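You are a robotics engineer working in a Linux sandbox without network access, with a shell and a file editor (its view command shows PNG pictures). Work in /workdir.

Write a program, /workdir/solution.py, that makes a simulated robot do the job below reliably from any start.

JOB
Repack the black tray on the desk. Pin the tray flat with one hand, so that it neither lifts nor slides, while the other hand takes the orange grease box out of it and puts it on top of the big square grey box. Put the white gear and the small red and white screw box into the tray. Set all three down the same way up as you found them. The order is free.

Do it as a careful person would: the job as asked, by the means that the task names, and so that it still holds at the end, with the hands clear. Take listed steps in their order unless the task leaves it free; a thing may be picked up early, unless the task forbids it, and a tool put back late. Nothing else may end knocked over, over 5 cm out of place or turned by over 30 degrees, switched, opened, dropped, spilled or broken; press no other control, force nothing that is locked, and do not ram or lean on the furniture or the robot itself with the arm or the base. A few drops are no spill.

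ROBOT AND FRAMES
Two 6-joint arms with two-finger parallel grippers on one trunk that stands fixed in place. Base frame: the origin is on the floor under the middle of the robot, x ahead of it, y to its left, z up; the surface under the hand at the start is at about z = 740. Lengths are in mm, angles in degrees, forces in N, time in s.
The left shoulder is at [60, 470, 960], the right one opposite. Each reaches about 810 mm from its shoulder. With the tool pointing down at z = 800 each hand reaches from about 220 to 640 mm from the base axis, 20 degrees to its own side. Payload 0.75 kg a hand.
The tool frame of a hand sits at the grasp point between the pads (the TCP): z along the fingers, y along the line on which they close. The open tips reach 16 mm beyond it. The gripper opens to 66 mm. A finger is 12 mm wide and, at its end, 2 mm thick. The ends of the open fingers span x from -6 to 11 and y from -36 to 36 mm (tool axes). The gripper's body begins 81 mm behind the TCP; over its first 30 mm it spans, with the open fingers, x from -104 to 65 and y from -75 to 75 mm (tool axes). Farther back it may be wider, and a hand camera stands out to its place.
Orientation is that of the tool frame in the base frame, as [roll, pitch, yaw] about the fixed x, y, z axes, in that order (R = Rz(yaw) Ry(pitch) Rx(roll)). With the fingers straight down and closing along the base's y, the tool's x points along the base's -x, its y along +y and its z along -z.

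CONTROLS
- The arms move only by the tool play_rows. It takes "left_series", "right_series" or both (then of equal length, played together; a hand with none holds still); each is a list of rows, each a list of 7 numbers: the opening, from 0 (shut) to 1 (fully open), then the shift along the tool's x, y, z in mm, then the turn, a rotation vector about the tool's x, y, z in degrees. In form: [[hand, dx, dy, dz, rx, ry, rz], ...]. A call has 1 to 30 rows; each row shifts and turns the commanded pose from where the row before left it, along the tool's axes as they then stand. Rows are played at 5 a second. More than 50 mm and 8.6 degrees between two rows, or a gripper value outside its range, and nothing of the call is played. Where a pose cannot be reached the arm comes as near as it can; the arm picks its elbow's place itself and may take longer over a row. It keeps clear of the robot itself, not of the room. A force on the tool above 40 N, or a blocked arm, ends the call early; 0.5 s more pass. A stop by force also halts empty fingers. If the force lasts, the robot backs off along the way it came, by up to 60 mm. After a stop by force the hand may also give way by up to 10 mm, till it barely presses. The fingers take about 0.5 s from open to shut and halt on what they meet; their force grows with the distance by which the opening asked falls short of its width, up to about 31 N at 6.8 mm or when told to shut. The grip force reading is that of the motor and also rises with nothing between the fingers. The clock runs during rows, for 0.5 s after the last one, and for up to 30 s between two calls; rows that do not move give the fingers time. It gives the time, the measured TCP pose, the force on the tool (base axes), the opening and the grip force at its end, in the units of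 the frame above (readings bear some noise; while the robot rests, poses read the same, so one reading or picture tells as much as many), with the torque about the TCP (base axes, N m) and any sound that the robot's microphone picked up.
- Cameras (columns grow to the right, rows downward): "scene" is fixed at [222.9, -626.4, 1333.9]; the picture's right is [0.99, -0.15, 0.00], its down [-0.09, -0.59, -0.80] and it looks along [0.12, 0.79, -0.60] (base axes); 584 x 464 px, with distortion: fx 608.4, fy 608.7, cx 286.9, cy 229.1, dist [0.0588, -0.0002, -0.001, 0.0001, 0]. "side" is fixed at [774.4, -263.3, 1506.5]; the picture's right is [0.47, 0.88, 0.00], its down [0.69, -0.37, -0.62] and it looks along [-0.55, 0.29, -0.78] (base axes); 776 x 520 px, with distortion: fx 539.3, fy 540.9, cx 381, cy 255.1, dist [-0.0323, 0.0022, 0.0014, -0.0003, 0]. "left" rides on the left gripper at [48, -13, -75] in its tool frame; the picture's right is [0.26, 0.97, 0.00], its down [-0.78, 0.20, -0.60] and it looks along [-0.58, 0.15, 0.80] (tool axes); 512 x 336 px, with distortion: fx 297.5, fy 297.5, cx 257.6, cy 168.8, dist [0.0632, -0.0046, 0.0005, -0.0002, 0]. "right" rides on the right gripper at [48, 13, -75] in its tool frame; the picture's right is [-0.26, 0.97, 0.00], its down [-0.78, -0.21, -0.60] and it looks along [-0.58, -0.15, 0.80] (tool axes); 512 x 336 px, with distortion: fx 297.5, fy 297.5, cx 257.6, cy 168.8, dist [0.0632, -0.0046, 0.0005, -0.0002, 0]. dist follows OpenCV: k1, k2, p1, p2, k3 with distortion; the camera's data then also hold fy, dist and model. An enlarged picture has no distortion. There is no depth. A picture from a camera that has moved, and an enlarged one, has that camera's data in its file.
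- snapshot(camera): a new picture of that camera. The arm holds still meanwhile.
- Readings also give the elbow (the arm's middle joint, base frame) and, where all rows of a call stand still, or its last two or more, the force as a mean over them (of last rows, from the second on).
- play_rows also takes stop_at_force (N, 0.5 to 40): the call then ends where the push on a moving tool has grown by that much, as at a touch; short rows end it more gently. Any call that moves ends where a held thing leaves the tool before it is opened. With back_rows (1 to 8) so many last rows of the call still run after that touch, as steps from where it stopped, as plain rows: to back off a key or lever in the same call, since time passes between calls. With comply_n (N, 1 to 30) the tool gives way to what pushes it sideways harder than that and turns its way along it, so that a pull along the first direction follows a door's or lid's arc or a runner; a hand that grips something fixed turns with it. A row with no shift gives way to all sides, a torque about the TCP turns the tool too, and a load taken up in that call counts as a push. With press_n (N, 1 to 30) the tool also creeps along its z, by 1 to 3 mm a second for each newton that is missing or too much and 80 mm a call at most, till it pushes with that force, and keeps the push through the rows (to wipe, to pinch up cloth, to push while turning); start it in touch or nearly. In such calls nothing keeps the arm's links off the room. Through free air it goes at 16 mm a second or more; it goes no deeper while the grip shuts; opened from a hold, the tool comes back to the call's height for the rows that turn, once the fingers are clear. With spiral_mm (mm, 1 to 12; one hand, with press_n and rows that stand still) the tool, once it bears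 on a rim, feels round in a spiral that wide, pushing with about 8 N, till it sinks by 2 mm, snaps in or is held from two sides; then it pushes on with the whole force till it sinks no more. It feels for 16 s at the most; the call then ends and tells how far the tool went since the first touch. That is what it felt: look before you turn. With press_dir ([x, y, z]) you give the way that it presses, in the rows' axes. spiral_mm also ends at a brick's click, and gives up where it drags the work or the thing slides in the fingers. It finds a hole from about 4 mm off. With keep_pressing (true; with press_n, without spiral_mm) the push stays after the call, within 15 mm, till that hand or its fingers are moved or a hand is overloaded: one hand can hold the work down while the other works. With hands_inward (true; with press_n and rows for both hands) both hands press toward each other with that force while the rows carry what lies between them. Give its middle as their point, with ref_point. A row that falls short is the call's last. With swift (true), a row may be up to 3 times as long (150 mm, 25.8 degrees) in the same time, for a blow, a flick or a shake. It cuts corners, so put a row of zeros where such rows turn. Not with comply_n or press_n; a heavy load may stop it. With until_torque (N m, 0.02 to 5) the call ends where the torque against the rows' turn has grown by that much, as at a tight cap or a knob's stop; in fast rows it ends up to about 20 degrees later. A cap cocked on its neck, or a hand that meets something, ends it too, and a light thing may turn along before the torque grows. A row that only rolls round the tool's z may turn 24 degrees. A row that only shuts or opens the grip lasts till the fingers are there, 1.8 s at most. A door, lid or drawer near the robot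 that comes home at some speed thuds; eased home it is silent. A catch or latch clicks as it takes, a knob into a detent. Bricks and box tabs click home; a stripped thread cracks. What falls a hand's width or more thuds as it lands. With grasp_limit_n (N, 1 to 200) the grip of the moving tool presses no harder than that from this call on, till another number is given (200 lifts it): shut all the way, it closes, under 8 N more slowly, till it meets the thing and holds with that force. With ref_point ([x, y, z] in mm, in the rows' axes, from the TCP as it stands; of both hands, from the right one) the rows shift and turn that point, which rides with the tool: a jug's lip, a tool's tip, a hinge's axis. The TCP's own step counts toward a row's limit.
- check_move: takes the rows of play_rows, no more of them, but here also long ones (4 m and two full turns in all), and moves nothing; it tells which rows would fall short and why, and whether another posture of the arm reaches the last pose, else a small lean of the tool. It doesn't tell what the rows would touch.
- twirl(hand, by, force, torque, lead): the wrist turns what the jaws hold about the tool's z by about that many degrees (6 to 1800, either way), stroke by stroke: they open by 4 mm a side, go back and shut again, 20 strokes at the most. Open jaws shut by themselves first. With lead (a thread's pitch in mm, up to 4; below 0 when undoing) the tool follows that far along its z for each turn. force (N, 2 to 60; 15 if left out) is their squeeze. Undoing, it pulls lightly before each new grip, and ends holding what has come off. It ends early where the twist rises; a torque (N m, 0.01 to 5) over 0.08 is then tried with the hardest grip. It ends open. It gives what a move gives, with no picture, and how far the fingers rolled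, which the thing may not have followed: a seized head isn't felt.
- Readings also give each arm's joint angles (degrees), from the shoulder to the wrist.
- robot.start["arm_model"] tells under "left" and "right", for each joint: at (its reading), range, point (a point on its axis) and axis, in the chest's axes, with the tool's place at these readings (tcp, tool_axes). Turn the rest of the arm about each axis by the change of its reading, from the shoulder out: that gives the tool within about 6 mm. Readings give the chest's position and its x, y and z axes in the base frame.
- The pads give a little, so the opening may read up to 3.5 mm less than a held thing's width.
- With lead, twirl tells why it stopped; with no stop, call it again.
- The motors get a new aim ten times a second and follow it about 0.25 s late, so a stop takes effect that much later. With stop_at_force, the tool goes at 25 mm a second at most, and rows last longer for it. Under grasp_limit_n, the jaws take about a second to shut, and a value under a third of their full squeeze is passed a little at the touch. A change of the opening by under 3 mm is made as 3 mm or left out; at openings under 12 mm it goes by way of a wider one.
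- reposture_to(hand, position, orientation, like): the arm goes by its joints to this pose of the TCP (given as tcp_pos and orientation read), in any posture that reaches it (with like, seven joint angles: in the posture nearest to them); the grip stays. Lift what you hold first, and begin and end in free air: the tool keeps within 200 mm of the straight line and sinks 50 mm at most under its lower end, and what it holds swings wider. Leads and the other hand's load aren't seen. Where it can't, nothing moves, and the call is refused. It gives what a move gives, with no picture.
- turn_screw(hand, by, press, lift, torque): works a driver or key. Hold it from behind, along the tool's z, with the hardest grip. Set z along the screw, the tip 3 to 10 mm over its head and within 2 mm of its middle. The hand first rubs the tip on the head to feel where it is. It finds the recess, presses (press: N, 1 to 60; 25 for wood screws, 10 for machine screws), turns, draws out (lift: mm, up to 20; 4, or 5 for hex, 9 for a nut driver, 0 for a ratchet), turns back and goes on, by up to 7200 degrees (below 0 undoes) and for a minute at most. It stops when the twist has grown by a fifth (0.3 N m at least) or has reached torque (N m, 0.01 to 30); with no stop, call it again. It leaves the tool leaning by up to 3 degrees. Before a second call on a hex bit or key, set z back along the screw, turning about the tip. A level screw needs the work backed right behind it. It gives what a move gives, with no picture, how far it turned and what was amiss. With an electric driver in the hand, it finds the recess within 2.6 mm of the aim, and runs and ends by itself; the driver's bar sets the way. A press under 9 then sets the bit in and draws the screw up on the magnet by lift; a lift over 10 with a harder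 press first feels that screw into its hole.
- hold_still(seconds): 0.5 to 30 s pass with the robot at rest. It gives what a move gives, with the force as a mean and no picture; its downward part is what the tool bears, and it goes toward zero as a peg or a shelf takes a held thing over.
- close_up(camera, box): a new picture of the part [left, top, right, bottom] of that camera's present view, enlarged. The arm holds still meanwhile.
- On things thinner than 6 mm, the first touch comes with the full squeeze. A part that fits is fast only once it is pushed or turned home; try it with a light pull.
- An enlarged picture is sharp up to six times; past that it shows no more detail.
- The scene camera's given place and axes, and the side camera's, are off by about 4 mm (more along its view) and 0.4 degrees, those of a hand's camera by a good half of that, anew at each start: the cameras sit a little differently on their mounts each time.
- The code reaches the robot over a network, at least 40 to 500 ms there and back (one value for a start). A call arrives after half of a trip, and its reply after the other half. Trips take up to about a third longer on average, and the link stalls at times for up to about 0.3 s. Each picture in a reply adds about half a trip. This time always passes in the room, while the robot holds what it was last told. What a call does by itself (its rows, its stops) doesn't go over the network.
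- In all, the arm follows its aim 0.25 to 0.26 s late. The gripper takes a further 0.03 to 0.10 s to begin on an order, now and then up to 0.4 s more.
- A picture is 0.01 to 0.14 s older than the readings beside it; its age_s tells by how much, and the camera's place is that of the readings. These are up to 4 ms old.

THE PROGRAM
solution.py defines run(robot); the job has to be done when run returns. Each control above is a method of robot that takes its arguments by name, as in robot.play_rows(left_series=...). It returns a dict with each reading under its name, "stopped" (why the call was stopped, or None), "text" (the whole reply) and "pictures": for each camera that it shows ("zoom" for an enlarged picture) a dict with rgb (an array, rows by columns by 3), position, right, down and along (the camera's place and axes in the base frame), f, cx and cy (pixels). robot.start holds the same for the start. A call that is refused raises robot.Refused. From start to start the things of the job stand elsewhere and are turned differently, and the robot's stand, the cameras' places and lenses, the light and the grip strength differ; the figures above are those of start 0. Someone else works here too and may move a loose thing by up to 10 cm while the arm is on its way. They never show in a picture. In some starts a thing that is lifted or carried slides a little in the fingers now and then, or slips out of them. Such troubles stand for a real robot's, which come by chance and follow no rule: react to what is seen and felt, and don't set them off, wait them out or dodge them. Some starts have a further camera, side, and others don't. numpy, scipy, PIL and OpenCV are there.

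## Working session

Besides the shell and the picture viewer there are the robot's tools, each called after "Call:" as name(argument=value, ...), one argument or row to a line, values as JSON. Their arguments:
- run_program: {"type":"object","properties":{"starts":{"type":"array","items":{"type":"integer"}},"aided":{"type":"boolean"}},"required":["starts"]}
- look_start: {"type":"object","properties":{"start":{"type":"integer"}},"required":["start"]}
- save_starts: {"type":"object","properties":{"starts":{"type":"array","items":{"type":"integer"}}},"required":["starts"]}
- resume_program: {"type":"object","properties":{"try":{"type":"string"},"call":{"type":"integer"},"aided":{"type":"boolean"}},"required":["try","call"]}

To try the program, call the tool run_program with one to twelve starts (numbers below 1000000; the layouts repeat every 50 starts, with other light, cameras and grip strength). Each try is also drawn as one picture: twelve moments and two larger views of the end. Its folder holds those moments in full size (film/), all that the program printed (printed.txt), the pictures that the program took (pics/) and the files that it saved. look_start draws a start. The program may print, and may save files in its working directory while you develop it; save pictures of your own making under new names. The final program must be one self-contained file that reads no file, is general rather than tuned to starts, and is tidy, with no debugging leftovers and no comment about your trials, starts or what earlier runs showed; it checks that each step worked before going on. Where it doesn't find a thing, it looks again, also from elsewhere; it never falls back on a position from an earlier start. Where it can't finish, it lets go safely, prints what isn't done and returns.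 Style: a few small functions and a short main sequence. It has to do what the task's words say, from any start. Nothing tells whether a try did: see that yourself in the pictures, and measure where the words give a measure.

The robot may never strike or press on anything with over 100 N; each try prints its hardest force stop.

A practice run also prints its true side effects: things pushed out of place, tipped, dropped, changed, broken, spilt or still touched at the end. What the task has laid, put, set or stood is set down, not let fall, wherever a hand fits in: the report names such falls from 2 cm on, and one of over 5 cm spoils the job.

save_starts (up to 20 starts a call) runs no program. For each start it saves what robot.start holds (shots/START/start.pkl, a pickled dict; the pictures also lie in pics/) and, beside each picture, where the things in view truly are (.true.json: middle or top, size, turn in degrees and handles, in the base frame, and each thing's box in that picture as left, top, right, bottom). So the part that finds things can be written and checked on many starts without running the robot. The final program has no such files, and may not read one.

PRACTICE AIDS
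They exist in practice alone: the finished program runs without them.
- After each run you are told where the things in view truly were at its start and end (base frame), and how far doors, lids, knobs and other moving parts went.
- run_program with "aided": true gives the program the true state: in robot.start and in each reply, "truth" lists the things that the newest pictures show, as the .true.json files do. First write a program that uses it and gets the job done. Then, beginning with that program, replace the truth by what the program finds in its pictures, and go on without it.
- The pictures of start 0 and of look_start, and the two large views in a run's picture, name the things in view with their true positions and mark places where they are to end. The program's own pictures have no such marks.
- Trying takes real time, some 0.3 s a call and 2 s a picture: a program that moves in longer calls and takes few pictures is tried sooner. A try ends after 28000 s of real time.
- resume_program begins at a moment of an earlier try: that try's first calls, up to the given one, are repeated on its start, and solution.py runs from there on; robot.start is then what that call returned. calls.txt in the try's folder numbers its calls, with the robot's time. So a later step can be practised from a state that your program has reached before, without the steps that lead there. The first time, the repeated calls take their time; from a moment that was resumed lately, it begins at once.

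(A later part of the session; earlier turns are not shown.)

Call:
run_program(
  starts=[626,623,636,613,627,633,639,601,609,617,646,630],
)

```text
start 626: the program ran to its end; ended at 214 s after 118 calls; force stops 0; side effects: none; picture: runs/032_start626/film.png
truly, at the start (base frame, mm): tool tray middle [490.0, 117.0, 756.0], turned -90.0 degrees; grease box middle [480.0, 55.0, 761.0], turned -90.0 degrees; hotend box middle [281.0, 255.0, 760.0], turned 28.0 degrees; printed gear middle [259.0, -141.0, 753.0], turned -44.0 degrees; tool tray top [490.0, 117.0, 744.0], turned -90.0 degrees; screw box middle [276.0, -31.0, 755.0], turned -99.0 degrees; printer door middle [425.0, 410.0, 1046.0], turned to 0.0 degrees (shut 0.0, open 115.0); bodkin middle [450.0, -14.0, 747.0], turned 5.0 degrees; ruler middle [530.0, -55.0, 745.0], turned -86.0 degrees; desk vise crank middle [610.0, -324.0, 933.0], turned to 0.0 degrees (shut 0.0, open 360.0); decanter middle [685.0, 76.0, 999.0], turned -75.0 degrees; decanter stopper middle [685.0, 78.0, 1104.0], turned -75.0 degrees; whisky glass middle [649.0, 46.0, 799.0], turned -90.0 degrees; build plate middle [594.0, 425.0, 916.0], turned -90.0 degrees; desk vise cam lever middle [626.0, -357.0, 904.0], turned to -0.0 degrees (shut 0.0, open 70.0); whisky stand middle [685.0, 76.0, 822.0], turned -90.0 degrees
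truly, at the end (base frame, mm): tool tray middle [492.0, 115.0, 756.0], turned -90.0 degrees; grease box middle [269.0, 274.0, 797.0], turned -17.0 degrees; hotend box middle [281.0, 255.0, 760.0], turned 28.0 degrees; printed gear middle [486.0, 74.0, 754.0], turned -3.0 degrees; tool tray top [492.0, 115.0, 744.0], turned -90.0 degrees; screw box middle [481.0, 143.0, 756.0], turned 30.0 degrees; printer door middle [425.0, 410.0, 1046.0], turned to 0.0 degrees (shut 0.0, open 115.0); printer model dial middle [413.0, 510.0, 818.0], turned to -60.0 degrees (shut -60.0, open 60.0); plush cat middle [387.0, -561.0, 853.0], turned -90.0 degrees
truly, parts that move: printer door turns from 0 (shut) to 115 (open) degrees: 0 at the start, 0 to 0 on the way, 0 at the end; desk vise crank turns from 0 (shut) to 360 (open) degrees: 0 at the start, 0 to 0 on the way, 0 at the end; desk vise cam lever turns from 0 (shut) to 70 (open) degrees: -0 at the start, -0 to -0 on the way, -0 at the end; printer heated bed slides from 0 (shut) to 252 (open) mm: -0 at the start, -0 to -0 on the way, -0 at the end; salt lamp button slides from 0 (shut) to 3 (open) mm: -0 at the start, -0 to -0 on the way, -0 at the end; printer model dial turns from -60 (shut) to 60 (open) degrees: -60 at the start, -60 to -60 on the way, -60 at the end; printer power switch turns from -18 (shut) to 18 (open) degrees: -18 at the start, -18 to -18 on the way, -18 at the end

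start 623: the program ran to its end; ended at 219 s after 114 calls; force stops 0; side effects: none; picture: runs/032_start623/film.png
truly, at the start (base frame, mm): tool tray middle [490.0, 117.0, 756.0], turned -90.0 degrees; grease box middle [480.0, 55.0, 761.0], turned -90.0 degrees; hotend box middle [308.0, 189.0, 760.0], turned -82.0 degrees; printed gear middle [248.0, -119.0, 753.0], turned 69.0 degrees; tool tray top [490.0, 117.0, 744.0], turned -90.0 degrees; screw box middle [284.0, -33.0, 755.0], turned -7.0 degrees; bodkin middle [450.0, -14.0, 747.0], turned 5.0 degrees; printer door middle [425.0, 410.0, 1046.0], turned to 0.0 degrees (shut 0.0, open 115.0); printer stop button middle [423.0, 405.0, 821.0], slid to -0.0 (shut 0.0, open 3.0); ruler middle [530.0, -55.0, 745.0], turned -86.0 degrees; desk vise crank middle [610.0, -324.0, 933.0], turned to 0.0 degrees (shut 0.0, open 360.0); decanter middle [685.0, 76.0, 999.0], turned -75.0 degrees; whisky glass middle [649.0, 46.0, 799.0], turned -90.0 degrees; decanter stopper middle [685.0, 78.0, 1104.0], turned -75.0 degrees; whisky stand middle [685.0, 76.0, 822.0], turned -90.0 degrees; printer heated bed middle [627.0, 425.0, 908.0], slid to -0.0 (shut 0.0, open 252.0)
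truly, at the end (base frame, mm): tool tray middle [491.0, 117.0, 756.0], turned -90.0 degrees; grease box middle [307.0, 189.0, 797.0], turned -127.0 degrees; hotend box middle [309.0, 188.0, 760.0], turned -82.0 degrees; printed gear middle [507.0, 70.0, 754.0], turned 116.0 degrees; tool tray top [491.0, 117.0, 744.0], turned -90.0 degrees; screw box middle [482.0, 142.0, 756.0], turned 30.0 degrees; printer door middle [425.0, 410.0, 1046.0], turned to 0.0 degrees (shut 0.0, open 115.0); feeder fourth feed button middle [508.0, 290.0, 1331.0], slid to -0.0 (shut 0.0, open 3.0); plush cat middle [387.0, -561.0, 853.0], turned -90.0 degrees
truly, parts that move: printer door turns from 0 (shut) to 115 (open) degrees: 0 at the start, 0 to 0 on the way, 0 at the end; printer stop button slides from 0 (shut) to 3 (open) mm: -0 at the start, -0 to -0 on the way, -0 at the end; desk vise crank turns from 0 (shut) to 360 (open) degrees: 0 at the start, 0 to 0 on the way, 0 at the end; printer heated bed slides from 0 (shut) to 252 (open) mm: -0 at the start, -0 to -0 on the way, -0 at the end; feeder fourth feed button slides from 0 (shut) to 3 (open) mm: -0 at the start, -0 to -0 on the way, -0 at the end; salt lamp button slides from 0 (shut) to 3 (open) mm: -0 at the start, -0 to -0 on the way, -0 at the end; printer model dial turns from -60 (shut) to 60 (open) degrees: -60 at the start, -60 to -60 on the way, -60 at the end

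start 636: the program ran to its end; ended at 177 s after 88 calls; force stops 0; side effects: none; picture: runs/032_start636/film.png
truly, at the start (base frame, mm): tool tray middle [540.0, 117.0, 756.0], turned -90.0 degrees; grease box middle [530.0, 55.0, 761.0], turned -90.0 degrees; hotend box middle [325.0, 104.0, 760.0], turned 61.0 degrees; printed gear middle [338.0, -146.0, 753.0], turned 179.0 degrees; tool tray top [540.0, 117.0, 744.0], turned -90.0 degrees; screw box middle [335.0, -45.0, 755.0], turned 169.0 degrees; printer door middle [475.0, 410.0, 1046.0], turned to 0.0 degrees (shut 0.0, open 115.0); bodkin middle [500.0, -14.0, 747.0], turned 5.0 degrees; desk vise crank middle [660.0, -324.0, 933.0], turned to 0.0 degrees (shut 0.0, open 360.0); ruler middle [580.0, -55.0, 745.0], turned -86.0 degrees; decanter middle [735.0, 76.0, 999.0], turned -75.0 degrees; desk vise cam lever middle [676.0, -357.0, 904.0], turned to -0.0 degrees (shut 0.0, open 70.0)
truly, at the end (base frame, mm): tool tray middle [541.0, 116.0, 756.0], turned -90.0 degrees; grease box middle [322.0, 102.0, 797.0], turned -74.0 degrees; hotend box middle [325.0, 104.0, 760.0], turned 61.0 degrees; printed gear middle [576.0, 75.0, 754.0], turned -167.0 degrees; tool tray top [541.0, 116.0, 744.0], turned -90.0 degrees; screw box middle [534.0, 151.0, 756.0], turned -151.0 degrees; printer door middle [475.0, 410.0, 1046.0], turned to 0.0 degrees (shut 0.0, open 115.0); printer model dial middle [463.0, 510.0, 818.0], turned to -60.0 degrees (shut -60.0, open 60.0); printer power switch middle [469.0, 575.0, 819.0], turned to -18.0 degrees (shut -18.0, open 18.0); build plate middle [644.0, 425.0, 916.0], turned -90.0 degrees
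truly, parts that move: printer door turns from 0 (shut) to 115 (open) degrees: 0 at the start, 0 to 0 on the way, 0 at the end; desk vise crank turns from 0 (shut) to 360 (open) degrees: 0 at the start, 0 to 0 on the way, 0 at the end; desk vise cam lever turns from 0 (shut) to 70 (open) degrees: -0 at the start, -0 to -0 on the way, -0 at the end; printer model dial turns from -60 (shut) to 60 (open) degrees: -60 at the start, -60 to -60 on the way, -60 at the end; printer power switch turns from -18 (shut) to 18 (open) degrees: -18 at the start, -18 to -18 on the way, -18 at the end; salt lamp button slides from 0 (shut) to 3 (open) mm: -0 at the start, -0 to -0 on the way, -0 at the end; printer heated bed slides from 0 (shut) to 252 (open) mm: -0 at the start, -0 to -0 on the way, -0 at the end; printer stop button slides from 0 (shut) to 3 (open) mm: -0 at the start, -0 to -0 on the way, -0 at the end

start 613: the program ran to its end; ended at 182 s after 92 calls; force stops 0; side effects: none; picture: runs/032_start613/film.png
truly, at the start (base frame, mm): tool tray middle [540.0, 124.0, 756.0], turned 89.0 degrees; grease box middle [551.0, 186.0, 761.0], turned 89.0 degrees; hotend box middle [373.0, 87.0, 760.0], turned -175.0 degrees; printed gear middle [324.0, -119.0, 753.0], turned 111.0 degrees; tool tray top [540.0, 124.0, 744.0], turned 89.0 degrees; screw box middle [378.0, -30.0, 755.0], turned -105.0 degrees; bodkin middle [500.0, -14.0, 747.0], turned 5.0 degrees; printer door middle [475.0, 410.0, 1046.0], turned to 0.0 degrees (shut 0.0, open 115.0); ruler middle [580.0, -55.0, 745.0], turned -86.0 degrees; desk vise crank middle [660.0, -324.0, 933.0], turned to 0.0 degrees (shut 0.0, open 360.0); desk vise cam lever middle [676.0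, -357.0, 904.0], turned to -0.0 degrees (shut 0.0, open 70.0); decanter middle [735.0, 76.0, 999.0], turned -75.0 degrees; filament tube middle [650.0, 218.0, 1297.0]; decanter stopper middle [735.0, 78.0, 1104.0], turned -75.0 degrees; printer model dial middle [463.0, 510.0, 818.0], turned to -60.0 degrees (shut -60.0, open 60.0); build plate middle [644.0, 425.0, 916.0], turned -90.0 degrees
truly, at the end (base frame, mm): tool tray middle [542.0, 123.0, 756.0], turned 89.0 degrees; grease box middle [376.0, 87.0, 797.0], turned 96.0 degrees; hotend box middle [373.0, 87.0, 760.0], turned -175.0 degrees; printed gear middle [560.0, 72.0, 754.0], turned 106.0 degrees; tool tray top [542.0, 123.0, 744.0], turned 89.0 degrees; screw box middle [533.0, 157.0, 756.0], turned 31.0 degrees; printer door middle [475.0, 410.0, 1046.0], turned to 0.0 degrees (shut 0.0, open 115.0)
truly, parts that move: printer door turns from 0 (shut) to 115 (open) degrees: 0 at the start, 0 to 0 on the way, 0 at the end; desk vise crank turns from 0 (shut) to 360 (open) degrees: 0 at the start, 0 to 0 on the way, 0 at the end; desk vise cam lever turns from 0 (shut) to 70 (open) degrees: -0 at the start, -0 to -0 on the way, -0 at the end; printer model dial turns from -60 (shut) to 60 (open) degrees: -60 at the start, -60 to -60 on the way, -60 at the end; salt lamp button slides from 0 (shut) to 3 (open) mm: -0 at the start, -0 to -0 on the way, -0 at the end; printer stop button slides from 0 (shut) to 3 (open) mm: -0 at the start, -0 to -0 on the way, -0 at the end; printer heated bed slides from 0 (shut) to 252 (open) mm: -0 at the start, -0 to -0 on the way, -0 at the end

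start 627: the program ran to its end; ended at 272 s after 132 calls; force stops 0; side effects: none; picture: runs/032_start627/film.png
truly, at the start (base frame, mm): tool tray middle [459.0, 106.0, 756.0], turned 1.0 degrees; grease box middle [521.0, 97.0, 761.0], turned 1.0 degrees; hotend box middle [266.0, 131.0, 760.0], turned -94.0 degrees; printed gear middle [282.0, -145.0, 753.0], turned 85.0 degrees; tool tray top [459.0, 106.0, 744.0], turned 1.0 degrees; screw box middle [285.0, -46.0, 755.0], turned 161.0 degrees; bodkin middle [450.0, -14.0, 747.0], turned 5.0 degrees; ruler middle [530.0, -55.0, 745.0], turned -86.0 degrees; printer door middle [425.0, 410.0, 1046.0], turned to 0.0 degrees (shut 0.0, open 115.0); desk vise crank middle [610.0, -324.0, 933.0], turned to 0.0 degrees (shut 0.0, open 360.0); decanter middle [685.0, 76.0, 999.0], turned -75.0 degrees; whisky glass middle [649.0, 46.0, 799.0], turned -90.0 degrees; printer stop button middle [424.0, 405.0, 821.0], slid to -0.0 (shut 0.0, open 3.0); whisky stand middle [685.0, 76.0, 822.0], turned -90.0 degrees; feeder fourth feed button middle [508.0, 290.0, 1331.0], slid to -0.0 (shut 0.0, open 3.0); decanter stopper middle [685.0, 78.0, 1104.0], turned -75.0 degrees
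truly, at the end (base frame, mm): tool tray middle [460.0, 105.0, 756.0], turned 1.0 degrees; grease box middle [268.0, 130.0, 797.0], turned -48.0 degrees; hotend box middle [268.0, 129.0, 760.0], turned -94.0 degrees; printed gear middle [407.0, 65.0, 754.0], turned 71.0 degrees; tool tray top [460.0, 105.0, 744.0], turned 1.0 degrees; screw box middle [457.0, 122.0, 756.0], turned -165.0 degrees; printer door middle [425.0, 410.0, 1046.0], turned to 0.0 degrees (shut 0.0, open 115.0); printer stop button middle [424.0, 405.0, 821.0], slid to -0.0 (shut 0.0, open 3.0); printer start button middle [424.0, 445.0, 821.0], slid to -0.0 (shut 0.0, open 3.0); printer model dial middle [413.0, 510.0, 818.0], turned to -60.0 degrees (shut -60.0, open 60.0); printer power switch middle [419.0, 575.0, 819.0], turned to -18.0 degrees (shut -18.0, open 18.0); build plate middle [594.0, 425.0, 916.0], turned -90.0 degrees; feeder fourth feed button middle [508.0, 290.0, 1331.0], slid to -0.0 (shut 0.0, open 3.0); feeder third feed button middle [508.0, 330.0, 1331.0], slid to -0.0 (shut 0.0, open 3.0); feeder second feed button middle [508.0, 370.0, 1331.0], slid to -0.0 (shut 0.0, open 3.0); feeder first feed button middle [508.0, 410.0, 1331.0], slid to -0.0 (shut 0.0, open 3.0)
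truly, parts that move: printer door turns from 0 (shut) to 115 (open) degrees: 0 at the start, 0 to 0 on the way, 0 at the end; desk vise crank turns from 0 (shut) to 360 (open) degrees: 0 at the start, 0 to 0 on the way, 0 at the end; printer stop button slides from 0 (shut) to 3 (open) mm: -0 at the start, -0 to -0 on the way, -0 at the end; feeder fourth feed button slides from 0 (shut) to 3 (open) mm: -0 at the start, -0 to -0 on the way, -0 at the end; printer start button slides from 0 (shut) to 3 (open) mm: -0 at the start, -0 to -0 on the way, -0 at the end; printer model dial turns from -60 (shut) to 60 (open) degrees: -60 at the start, -60 to -60 on the way, -60 at the end; printer power switch turns from -18 (shut) to 18 (open) degrees: -18 at the start, -18 to -18 on the way, -18 at the end; feeder third feed button slides from 0 (shut) to 3 (open) mm: -0 at the start, -0 to -0 on the way, -0 at the end
the screw box is not under the left hand

start 633: the program ran to its end; ended at 249 s after 126 calls; force stops 0; side effects: none; picture: runs/032_start633/film.png
truly, at the start (base frame, mm): tool tray middle [525.0, 101.0, 756.0], turned 179.0 degrees; grease box middle [463.0, 112.0, 761.0], turned 179.0 degrees; hotend box middle [328.0, 209.0, 760.0], turned 107.0 degrees; printed gear middle [349.0, -157.0, 753.0], turned -21.0 degrees; tool tray top [525.0, 101.0, 744.0], turned 179.0 degrees; screw box middle [334.0, -33.0, 755.0], turned 59.0 degrees; printer door middle [475.0, 410.0, 1046.0], turned to 0.0 degrees (shut 0.0, open 115.0); bodkin middle [500.0, -14.0, 747.0], turned 5.0 degrees; printer start button middle [474.0, 445.0, 821.0], slid to -0.0 (shut 0.0, open 3.0); ruler middle [580.0, -55.0, 745.0], turned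 -86.0 degrees; printer model dial middle [463.0, 510.0, 818.0], turned to -60.0 degrees (shut -60.0, open 60.0); build plate middle [644.0, 425.0, 916.0], turned -90.0 degrees; filament tube middle [650.0, 218.0, 1297.0]; printer heated bed middle [677.0, 425.0, 908.0], slid to -0.0 (shut 0.0, open 252.0); desk vise crank middle [660.0, -324.0, 933.0], turned to 0.0 degrees (shut 0.0, open 360.0); decanter middle [735.0, 76.0, 999.0], turned -75.0 degrees
truly, at the end (base frame, mm): tool tray middle [523.0, 101.0, 756.0], turned 178.0 degrees; grease box middle [328.0, 211.0, 797.0], turned 152.0 degrees; hotend box middle [329.0, 208.0, 760.0], turned 107.0 degrees; printed gear middle [561.0, 68.0, 754.0], turned 10.0 degrees; tool tray top [523.0, 101.0, 744.0], turned 178.0 degrees; screw box middle [497.0, 119.0, 756.0], turned -166.0 degrees; printer door middle [475.0, 410.0, 1046.0], turned to 0.0 degrees (shut 0.0, open 115.0); printer start button middle [474.0, 445.0, 821.0], slid to -0.0 (shut 0.0, open 3.0); printer model dial middle [463.0, 510.0, 818.0], turned to -60.0 degrees (shut -60.0, open 60.0); printer power switch middle [469.0, 575.0, 819.0], turned to -18.0 degrees (shut -18.0, open 18.0); build plate middle [644.0, 425.0, 916.0], turned -90.0 degrees
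truly, parts that move: printer door turns from 0 (shut) to 115 (open) degrees: 0 at the start, 0 to 0 on the way, 0 at the end; printer start button slides from 0 (shut) to 3 (open) mm: -0 at the start, -0 to -0 on the way, -0 at the end; printer model dial turns from -60 (shut) to 60 (open) degrees: -60 at the start, -60 to -60 on the way, -60 at the end; printer heated bed slides from 0 (shut) to 252 (open) mm: -0 at the start, -0 to -0 on the way, -0 at the end; desk vise crank turns from 0 (shut) to 360 (open) degrees: 0 at the start, 0 to 0 on the way, 0 at the end; printer power switch turns from -18 (shut) to 18 (open) degrees: -18 at the start, -18 to -18 on the way, -18 at the end; printer stop button slides from 0 (shut) to 3 (open) mm: -0 at the start, -0 to -0 on the way, -0 at the end; salt lamp button slides from 0 (shut) to 3 (open) mm: -0 at the start, -0 to -0 on the way, -0 at the end
the gear is not under the left hand

start 639: the program ran to its end; ended at 316 s after 171 calls; force stops 0; side effects: none; picture: runs/032_start639/film.png
truly, at the start (base frame, mm): tool tray middle [475.0, 119.0, 756.0], turned 86.0 degrees; grease box middle [489.0, 180.0, 761.0], turned 86.0 degrees; hotend box middle [275.0, 216.0, 760.0], turned 27.0 degrees; printed gear middle [251.0, -142.0, 753.0], turned -26.0 degrees; tool tray top [475.0, 119.0, 744.0], turned 86.0 degrees; screw box middle [359.0, -145.0, 755.0], turned -145.0 degrees; bodkin middle [450.0, -14.0, 747.0], turned 5.0 degrees; ruler middle [530.0, -55.0, 745.0], turned -86.0 degrees; printer door middle [425.0, 410.0, 1046.0], turned to 0.0 degrees (shut 0.0, open 115.0); desk vise crank middle [610.0, -324.0, 933.0], turned to 0.0 degrees (shut 0.0, open 360.0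); decanter middle [685.0, 76.0, 999.0], turned -75.0 degrees; whisky glass middle [649.0, 46.0, 799.0], turned -90.0 degrees; printer stop button middle [424.0, 405.0, 821.0], slid to -0.0 (shut 0.0, open 3.0); whisky stand middle [685.0, 76.0, 822.0], turned -90.0 degrees; printer start button middle [424.0, 445.0, 821.0], slid to -0.0 (shut 0.0, open 3.0); desk vise middle [617.0, -365.0, 845.0], turned 10.0 degrees
truly, at the end (base frame, mm): tool tray middle [476.0, 117.0, 756.0], turned 86.0 degrees; grease box middle [276.0, 219.0, 797.0], turned 162.0 degrees; hotend box middle [275.0, 216.0, 760.0], turned 27.0 degrees; printed gear middle [496.0, 72.0, 754.0], turned 22.0 degrees; tool tray top [476.0, 117.0, 744.0], turned 86.0 degrees; screw box middle [467.0, 142.0, 756.0], turned -154.0 degrees; printer door middle [425.0, 410.0, 1046.0], turned to 0.0 degrees (shut 0.0, open 115.0); printer stop button middle [424.0, 405.0, 821.0], slid to -0.0 (shut 0.0, open 3.0); printer start button middle [424.0, 445.0, 821.0], slid to -0.0 (shut 0.0, open 3.0); build plate middle [594.0, 425.0, 916.0], turned -90.0 degrees; printer heated bed middle [627.0, 425.0, 908.0], slid to -0.0 (shut 0.0, open 252.0); plush cat middle [387.0, -561.0, 853.0], turned -90.0 degrees
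truly, parts that move: printer door turns from 0 (shut) to 115 (open) degrees: 0 at the start, 0 to 0 on the way, 0 at the end; desk vise crank turns from 0 (shut) to 360 (open) degrees: 0 at the start, 0 to 0 on the way, 0 at the end; printer stop button slides from 0 (shut) to 3 (open) mm: -0 at the start, -0 to -0 on the way, -0 at the end; printer start button slides from 0 (shut) to 3 (open) mm: -0 at the start, -0 to -0 on the way, -0 at the end; printer heated bed slides from 0 (shut) to 252 (open) mm: -0 at the start, -0 to -0 on the way, -0 at the end; printer model dial turns from -60 (shut) to 60 (open) degrees: -60 at the start, -60 to -60 on the way, -60 at the end
the grease box is not under the left hand

start 601: the program ran to its end; ended at 163 s after 91 calls; force stops 0; side effects: none; picture: runs/032_start601/film.png
truly, at the start (base frame, mm): tool tray middle [540.0, 117.0, 756.0], turned -90.0 degrees; grease box middle [530.0, 55.0, 761.0], turned -90.0 degrees; hotend box middle [353.0, 102.0, 760.0], turned 174.0 degrees; printed gear middle [357.0, -111.0, 753.0], turned -168.0 degrees; tool tray top [540.0, 117.0, 744.0], turned -90.0 degrees; screw box middle [377.0, -27.0, 755.0], turned 72.0 degrees; printer door middle [475.0, 410.0, 1046.0], turned to 0.0 degrees (shut 0.0, open 115.0); bodkin middle [500.0, -14.0, 747.0], turned 5.0 degrees; build plate middle [644.0, 425.0, 916.0], turned -90.0 degrees; printer model dial middle [463.0, 510.0, 818.0], turned to -60.0 degrees (shut -60.0, open 60.0); filament tube middle [650.0, 218.0, 1297.0]; decanter middle [735.0, 76.0, 999.0], turned -75.0 degrees; decanter stopper middle [735.0, 78.0, 1104.0], turned -75.0 degrees; printer heated bed middle [677.0,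 425.0, 908.0], slid to -0.0 (shut 0.0, open 252.0); ruler middle [580.0, -55.0, 745.0], turned -86.0 degrees; feeder cable middle [710.0, 219.0, 1297.0]
truly, at the end (base frame, mm): tool tray middle [540.0, 118.0, 756.0], turned -91.0 degrees; grease box middle [357.0, 100.0, 797.0], turned -96.0 degrees; hotend box middle [354.0, 100.0, 760.0], turned 174.0 degrees; printed gear middle [566.0, 69.0, 754.0], turned -153.0 degrees; tool tray top [540.0, 118.0, 744.0], turned -91.0 degrees; screw box middle [533.0, 141.0, 756.0], turned -165.0 degrees; printer door middle [475.0, 410.0, 1046.0], turned to 0.0 degrees (shut 0.0, open 115.0); printer model dial middle [463.0, 510.0, 818.0], turned to -60.0 degrees (shut -60.0, open 60.0); printer power switch middle [469.0, 575.0, 819.0], turned to -18.0 degrees (shut -18.0, open 18.0)
truly, parts that move: printer door turns from 0 (shut) to 115 (open) degrees: 0 at the start, 0 to 0 on the way, 0 at the end; printer model dial turns from -60 (shut) to 60 (open) degrees: -60 at the start, -60 to -60 on the way, -60 at the end; printer heated bed slides from 0 (shut) to 252 (open) mm: -0 at the start, -0 to -0 on the way, -0 at the end; printer power switch turns from -18 (shut) to 18 (open) degrees: -18 at the start, -18 to -18 on the way, -18 at the end; salt lamp button slides from 0 (shut) to 3 (open) mm: -0 at the start, -0 to -0 on the way, -0 at the end; desk vise crank turns from 0 (shut) to 360 (open) degrees: 0 at the start, 0 to 0 on the way, 0 at the end

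start 609: the program ran to its end; ended at 265 s after 141 calls; force stops 0; side effects: none; picture: runs/032_start609/film.png
truly, at the start (base frame, mm): tool tray middle [540.0, 67.0, 756.0], turned -90.0 degrees; grease box middle [530.0, 5.0, 761.0], turned -90.0 degrees; hotend box middle [331.0, 140.0, 760.0], turned 145.0 degrees; printed gear middle [452.0, -166.0, 753.0], turned 54.0 degrees; tool tray top [540.0, 67.0, 744.0], turned -90.0 degrees; screw box middle [307.0, -83.0, 755.0], turned 29.0 degrees; printer door middle [475.0, 360.0, 1046.0], turned to 0.0 degrees (shut 0.0, open 115.0); bodkin middle [500.0, -64.0, 747.0], turned 5.0 degrees; ruler middle [580.0, -105.0, 745.0], turned -86.0 degrees; printer model dial middle [463.0, 460.0, 818.0], turned to -60.0 degrees (shut -60.0, open 60.0); build plate middle [644.0, 375.0, 916.0], turned -90.0 degrees; desk vise crank middle [660.0, -374.0, 933.0], turned to 0.0 degrees (shut 0.0, open 360.0); filament tube middle [650.0, 168.0, 1297.0]; decanter middle [735.0, 26.0, 999.0], turned -75.0 degrees; decanter stopper middle [735.0, 28.0, 1104.0], turned -75.0 degrees; printer heated bed middle [677.0, 375.0, 908.0], slid to -0.0 (shut 0.0, open 252.0)
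truly, at the end (base frame, mm): tool tray middle [541.0, 67.0, 756.0], turned -90.0 degrees; grease box middle [335.0, 141.0, 797.0], turned -36.0 degrees; hotend box middle [330.0, 144.0, 760.0], turned 144.0 degrees; printed gear middle [562.0, 24.0, 754.0], turned -19.0 degrees; tool tray top [541.0, 67.0, 744.0], turned -90.0 degrees; screw box middle [512.0, 93.0, 756.0], turned 0.0 degrees; printer door middle [475.0, 360.0, 1046.0], turned to 0.0 degrees (shut 0.0, open 115.0); printer model dial middle [463.0, 460.0, 818.0], turned to -60.0 degrees (shut -60.0, open 60.0)
truly, parts that move: printer door turns from 0 (shut) to 115 (open) degrees: 0 at the start, 0 to 0 on the way, 0 at the end; printer model dial turns from -60 (shut) to 60 (open) degrees: -60 at the start, -60 to -60 on the way, -60 at the end; desk vise crank turns from 0 (shut) to 360 (open) degrees: 0 at the start, 0 to 0 on the way, 0 at the end; printer heated bed slides from 0 (shut) to 252 (open) mm: -0 at the start, -0 to -0 on the way, -0 at the end; salt lamp button slides from 0 (shut) to 3 (open) mm: -0 at the start, -0 to -0 on the way, -0 at the end; printer stop button slides from 0 (shut) to 3 (open) mm: -0 at the start, -0 to -0 on the way, -0 at the end; printer start button slides from 0 (shut) to 3 (open) mm: -0 at the start, -0 to -0 on the way, -0 at the end; printer power switch turns from -18 (shut) to 18 (open) degrees: -18 at the start, -18 to -18 on the way, -18 at the end

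start 617: the program ran to its end; ended at 198 s after 113 calls; force stops 0; side effects: none; picture: runs/032_start617/film.png
truly, at the start (base frame, mm): tool tray middle [540.0, 117.0, 756.0], turned -90.0 degrees; grease box middle [530.0, 55.0, 761.0], turned -90.0 degrees; hotend box middle [351.0, 238.0, 760.0], turned 45.0 degrees; printed gear middle [381.0, -74.0, 753.0], turned -175.0 degrees; tool tray top [540.0, 117.0, 744.0], turned -90.0 degrees; screw box middle [303.0, -118.0, 755.0], turned 5.0 degrees; bodkin middle [500.0, -14.0, 747.0], turned 5.0 degrees; printer door middle [475.0, 410.0, 1046.0], turned to 0.0 degrees (shut 0.0, open 115.0); ruler middle [580.0, -55.0, 745.0], turned -86.0 degrees; printer stop button middle [474.0, 405.0, 821.0], slid to -0.0 (shut 0.0, open 3.0); printer start button middle [474.0, 445.0, 821.0], slid to -0.0 (shut 0.0, open 3.0); desk vise crank middle [660.0, -324.0, 933.0], turned to 0.0 degrees (shut 0.0, open 360.0); feeder fourth feed button middle [558.0, 290.0, 1331.0], slid to -0.0 (shut 0.0, open 3.0); decanter middle [735.0, 76.0, 999.0], turned -75.0 degrees; feeder third feed button middle [558.0, 330.0, 1331.0], slid to -0.0 (shut 0.0, open 3.0); printer model dial middle [463.0, 510.0, 818.0], turned to -60.0 degrees (shut -60.0, open 60.0)
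truly, at the end (base frame, mm): tool tray middle [541.0, 117.0, 756.0], turned -90.0 degrees; grease box middle [356.0, 237.0, 797.0], turned -90.0 degrees; hotend box middle [352.0, 237.0, 760.0], turned 45.0 degrees; printed gear middle [542.0, 71.0, 754.0], turned 176.0 degrees; tool tray top [541.0, 117.0, 744.0], turned -90.0 degrees; screw box middle [545.0, 150.0, 756.0], turned -150.0 degrees; printer door middle [475.0, 410.0, 1046.0], turned to 0.0 degrees (shut 0.0, open 115.0); printer stop button middle [474.0, 405.0, 821.0], slid to -0.0 (shut 0.0, open 3.0); printer start button middle [474.0, 445.0, 821.0], slid to -0.0 (shut 0.0, open 3.0); printer model dial middle [463.0, 510.0, 818.0], turned to -60.0 degrees (shut -60.0, open 60.0); printer power switch middle [469.0, 575.0, 819.0], turned to -18.0 degrees (shut -18.0, open 18.0); feeder fourth feed button middle [558.0, 290.0, 1331.0], slid to -0.0 (shut 0.0, open 3.0); feeder third feed button middle [558.0, 330.0, 1331.0], slid to -0.0 (shut 0.0, open 3.0); build plate middle [644.0, 425.0, 916.0], turned -90.0 degrees; feeder second feed button middle [558.0, 370.0, 1331.0], slid to -0.0 (shut 0.0, open 3.0)
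truly, parts that move: printer door turns from 0 (shut) to 115 (open) degrees: 0 at the start, 0 to 0 on the way, 0 at the end; printer stop button slides from 0 (shut) to 3 (open) mm: -0 at the start, -0 to -0 on the way, -0 at the end; printer start button slides from 0 (shut) to 3 (open) mm: -0 at the start, -0 to -0 on the way, -0 at the end; desk vise crank turns from 0 (shut) to 360 (open) degrees: 0 at the start, 0 to 0 on the way, 0 at the end; feeder fourth feed button slides from 0 (shut) to 3 (open) mm: -0 at the start, -0 to -0 on the way, -0 at the end; feeder third feed button slides from 0 (shut) to 3 (open) mm: -0 at the start, -0 to -0 on the way, -0 at the end; printer model dial turns from -60 (shut) to 60 (open) degrees: -60 at the start, -60 to -60 on the way, -60 at the end; printer power switch turns from -18 (shut) to 18 (open) degrees: -18 at the start, -18 to -18 on the way, -18 at the end

start 646: the program ran to its end; ended at 283 s after 140 calls; force stops 0; side effects: none; picture: runs/032_start646/film.png
truly, at the start (base frame, mm): tool tray middle [490.0, 117.0, 756.0], turned -90.0 degrees; grease box middle [480.0, 55.0, 761.0], turned -90.0 degrees; hotend box middle [267.0, 171.0, 760.0], turned 169.0 degrees; printed gear middle [380.0, -136.0, 753.0], turned -60.0 degrees; tool tray top [490.0, 117.0, 744.0], turned -90.0 degrees; screw box middle [247.0, -98.0, 755.0], turned 97.0 degrees; printer door middle [425.0, 410.0, 1046.0], turned to 0.0 degrees (shut 0.0, open 115.0); bodkin middle [450.0, -14.0, 747.0], turned 5.0 degrees; ruler middle [530.0, -55.0, 745.0], turned -86.0 degrees; desk vise crank middle [610.0, -324.0, 933.0], turned to 0.0 degrees (shut 0.0, open 360.0); decanter middle [685.0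, 76.0, 999.0], turned -75.0 degrees; build plate middle [594.0, 425.0, 916.0], turned -90.0 degrees; whisky glass middle [649.0, 46.0, 799.0], turned -90.0 degrees; whisky stand middle [685.0, 76.0, 822.0], turned -90.0 degrees; plush cat middle [387.0, -561.0, 853.0], turned -90.0 degrees; printer heated bed middle [627.0, 425.0, 908.0], slid to -0.0 (shut 0.0, open 252.0)
truly, at the end (base frame, mm): tool tray middle [491.0, 118.0, 756.0], turned -90.0 degrees; grease box middle [262.0, 171.0, 797.0], turned -102.0 degrees; hotend box middle [268.0, 170.0, 760.0], turned 169.0 degrees; printed gear middle [503.0, 72.0, 754.0], turned -34.0 degrees; tool tray top [491.0, 118.0, 744.0], turned -90.0 degrees; screw box middle [492.0, 143.0, 756.0], turned -150.0 degrees; printer door middle [425.0, 410.0, 1046.0], turned to 0.0 degrees (shut 0.0, open 115.0); plush cat middle [387.0, -561.0, 853.0], turned -90.0 degrees
truly, parts that move: printer door turns from 0 (shut) to 115 (open) degrees: 0 at the start, 0 to 0 on the way, 0 at the end; desk vise crank turns from 0 (shut) to 360 (open) degrees: 0 at the start, 0 to 0 on the way, 0 at the end; printer heated bed slides from 0 (shut) to 252 (open) mm: -0 at the start, -0 to -0 on the way, -0 at the end; salt lamp button slides from 0 (shut) to 3 (open) mm: -0 at the start, -0 to -0 on the way, -0 at the end; printer model dial turns from -60 (shut) to 60 (open) degrees: -60 at the start, -60 to -60 on the way, -60 at the end

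start 630: the program ran to its end; ended at 176 s after 91 calls; force stops 0; side effects: none; picture: runs/032_start630/film.png
truly, at the start (base frame, mm): tool tray middle [472.0, 125.0, 756.0], turned -93.0 degrees; grease box middle [459.0, 64.0, 761.0], turned -93.0 degrees; hotend box middle [289.0, 170.0, 760.0], turned 117.0 degrees; printed gear middle [340.0, -76.0, 753.0], turned -71.0 degrees; tool tray top [472.0, 125.0, 744.0], turned -93.0 degrees; screw box middle [249.0, -82.0, 755.0], turned 157.0 degrees; printer door middle [425.0, 410.0, 1046.0], turned to 0.0 degrees (shut 0.0, open 115.0); bodkin middle [450.0, -14.0, 747.0], turned 5.0 degrees; decanter middle [685.0, 76.0, 999.0], turned -75.0 degrees; decanter stopper middle [685.0, 78.0, 1104.0], turned -75.0 degrees; feeder fourth feed button middle [508.0, 290.0, 1331.0], slid to -0.0 (shut 0.0, open 3.0); filament tube middle [600.0, 218.0, 1297.0]; ruler middle [530.0, -55.0, 745.0], turned -86.0 degrees; build plate middle [594.0, 425.0, 916.0], turned -90.0 degrees; whisky glass middle [649.0, 46.0, 799.0], turned -90.0 degrees; whisky stand middle [685.0, 76.0, 822.0], turned -90.0 degrees
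truly, at the end (base frame, mm): tool tray middle [474.0, 124.0, 756.0], turned -93.0 degrees; grease box middle [290.0, 168.0, 797.0], turned -108.0 degrees; hotend box middle [289.0, 170.0, 760.0], turned 117.0 degrees; printed gear middle [502.0, 76.0, 754.0], turned -52.0 degrees; tool tray top [474.0, 124.0, 744.0], turned -93.0 degrees; screw box middle [467.0, 150.0, 756.0], turned -138.0 degrees; printer door middle [425.0, 410.0, 1046.0], turned to 0.0 degrees (shut 0.0, open 115.0); feeder fourth feed button middle [508.0, 290.0, 1331.0], slid to -0.0 (shut 0.0, open 3.0); plush cat middle [387.0, -561.0, 853.0], turned -90.0 degrees
truly, parts that move: printer door turns from 0 (shut) to 115 (open) degrees: 0 at the start, 0 to 0 on the way, 0 at the end; feeder fourth feed button slides from 0 (shut) to 3 (open) mm: -0 at the start, -0 to -0 on the way, -0 at the end; printer heated bed slides from 0 (shut) to 252 (open) mm: -0 at the start, -0 to -0 on the way, -0 at the end; desk vise crank turns from 0 (shut) to 360 (open) degrees: 0 at the start, 0 to 0 on the way, 0 at the end; salt lamp button slides from 0 (shut) to 3 (open) mm: -0 at the start, -0 to -0 on the way, -0 at the end; printer model dial turns from -60 (shut) to 60 (open) degrees: -60 at the start, -60 to -60 on the way, -60 at the end; desk vise cam lever turns from 0 (shut) to 70 (open) degrees: -0 at the start, -0 to -0 on the way, -0 at the end
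```

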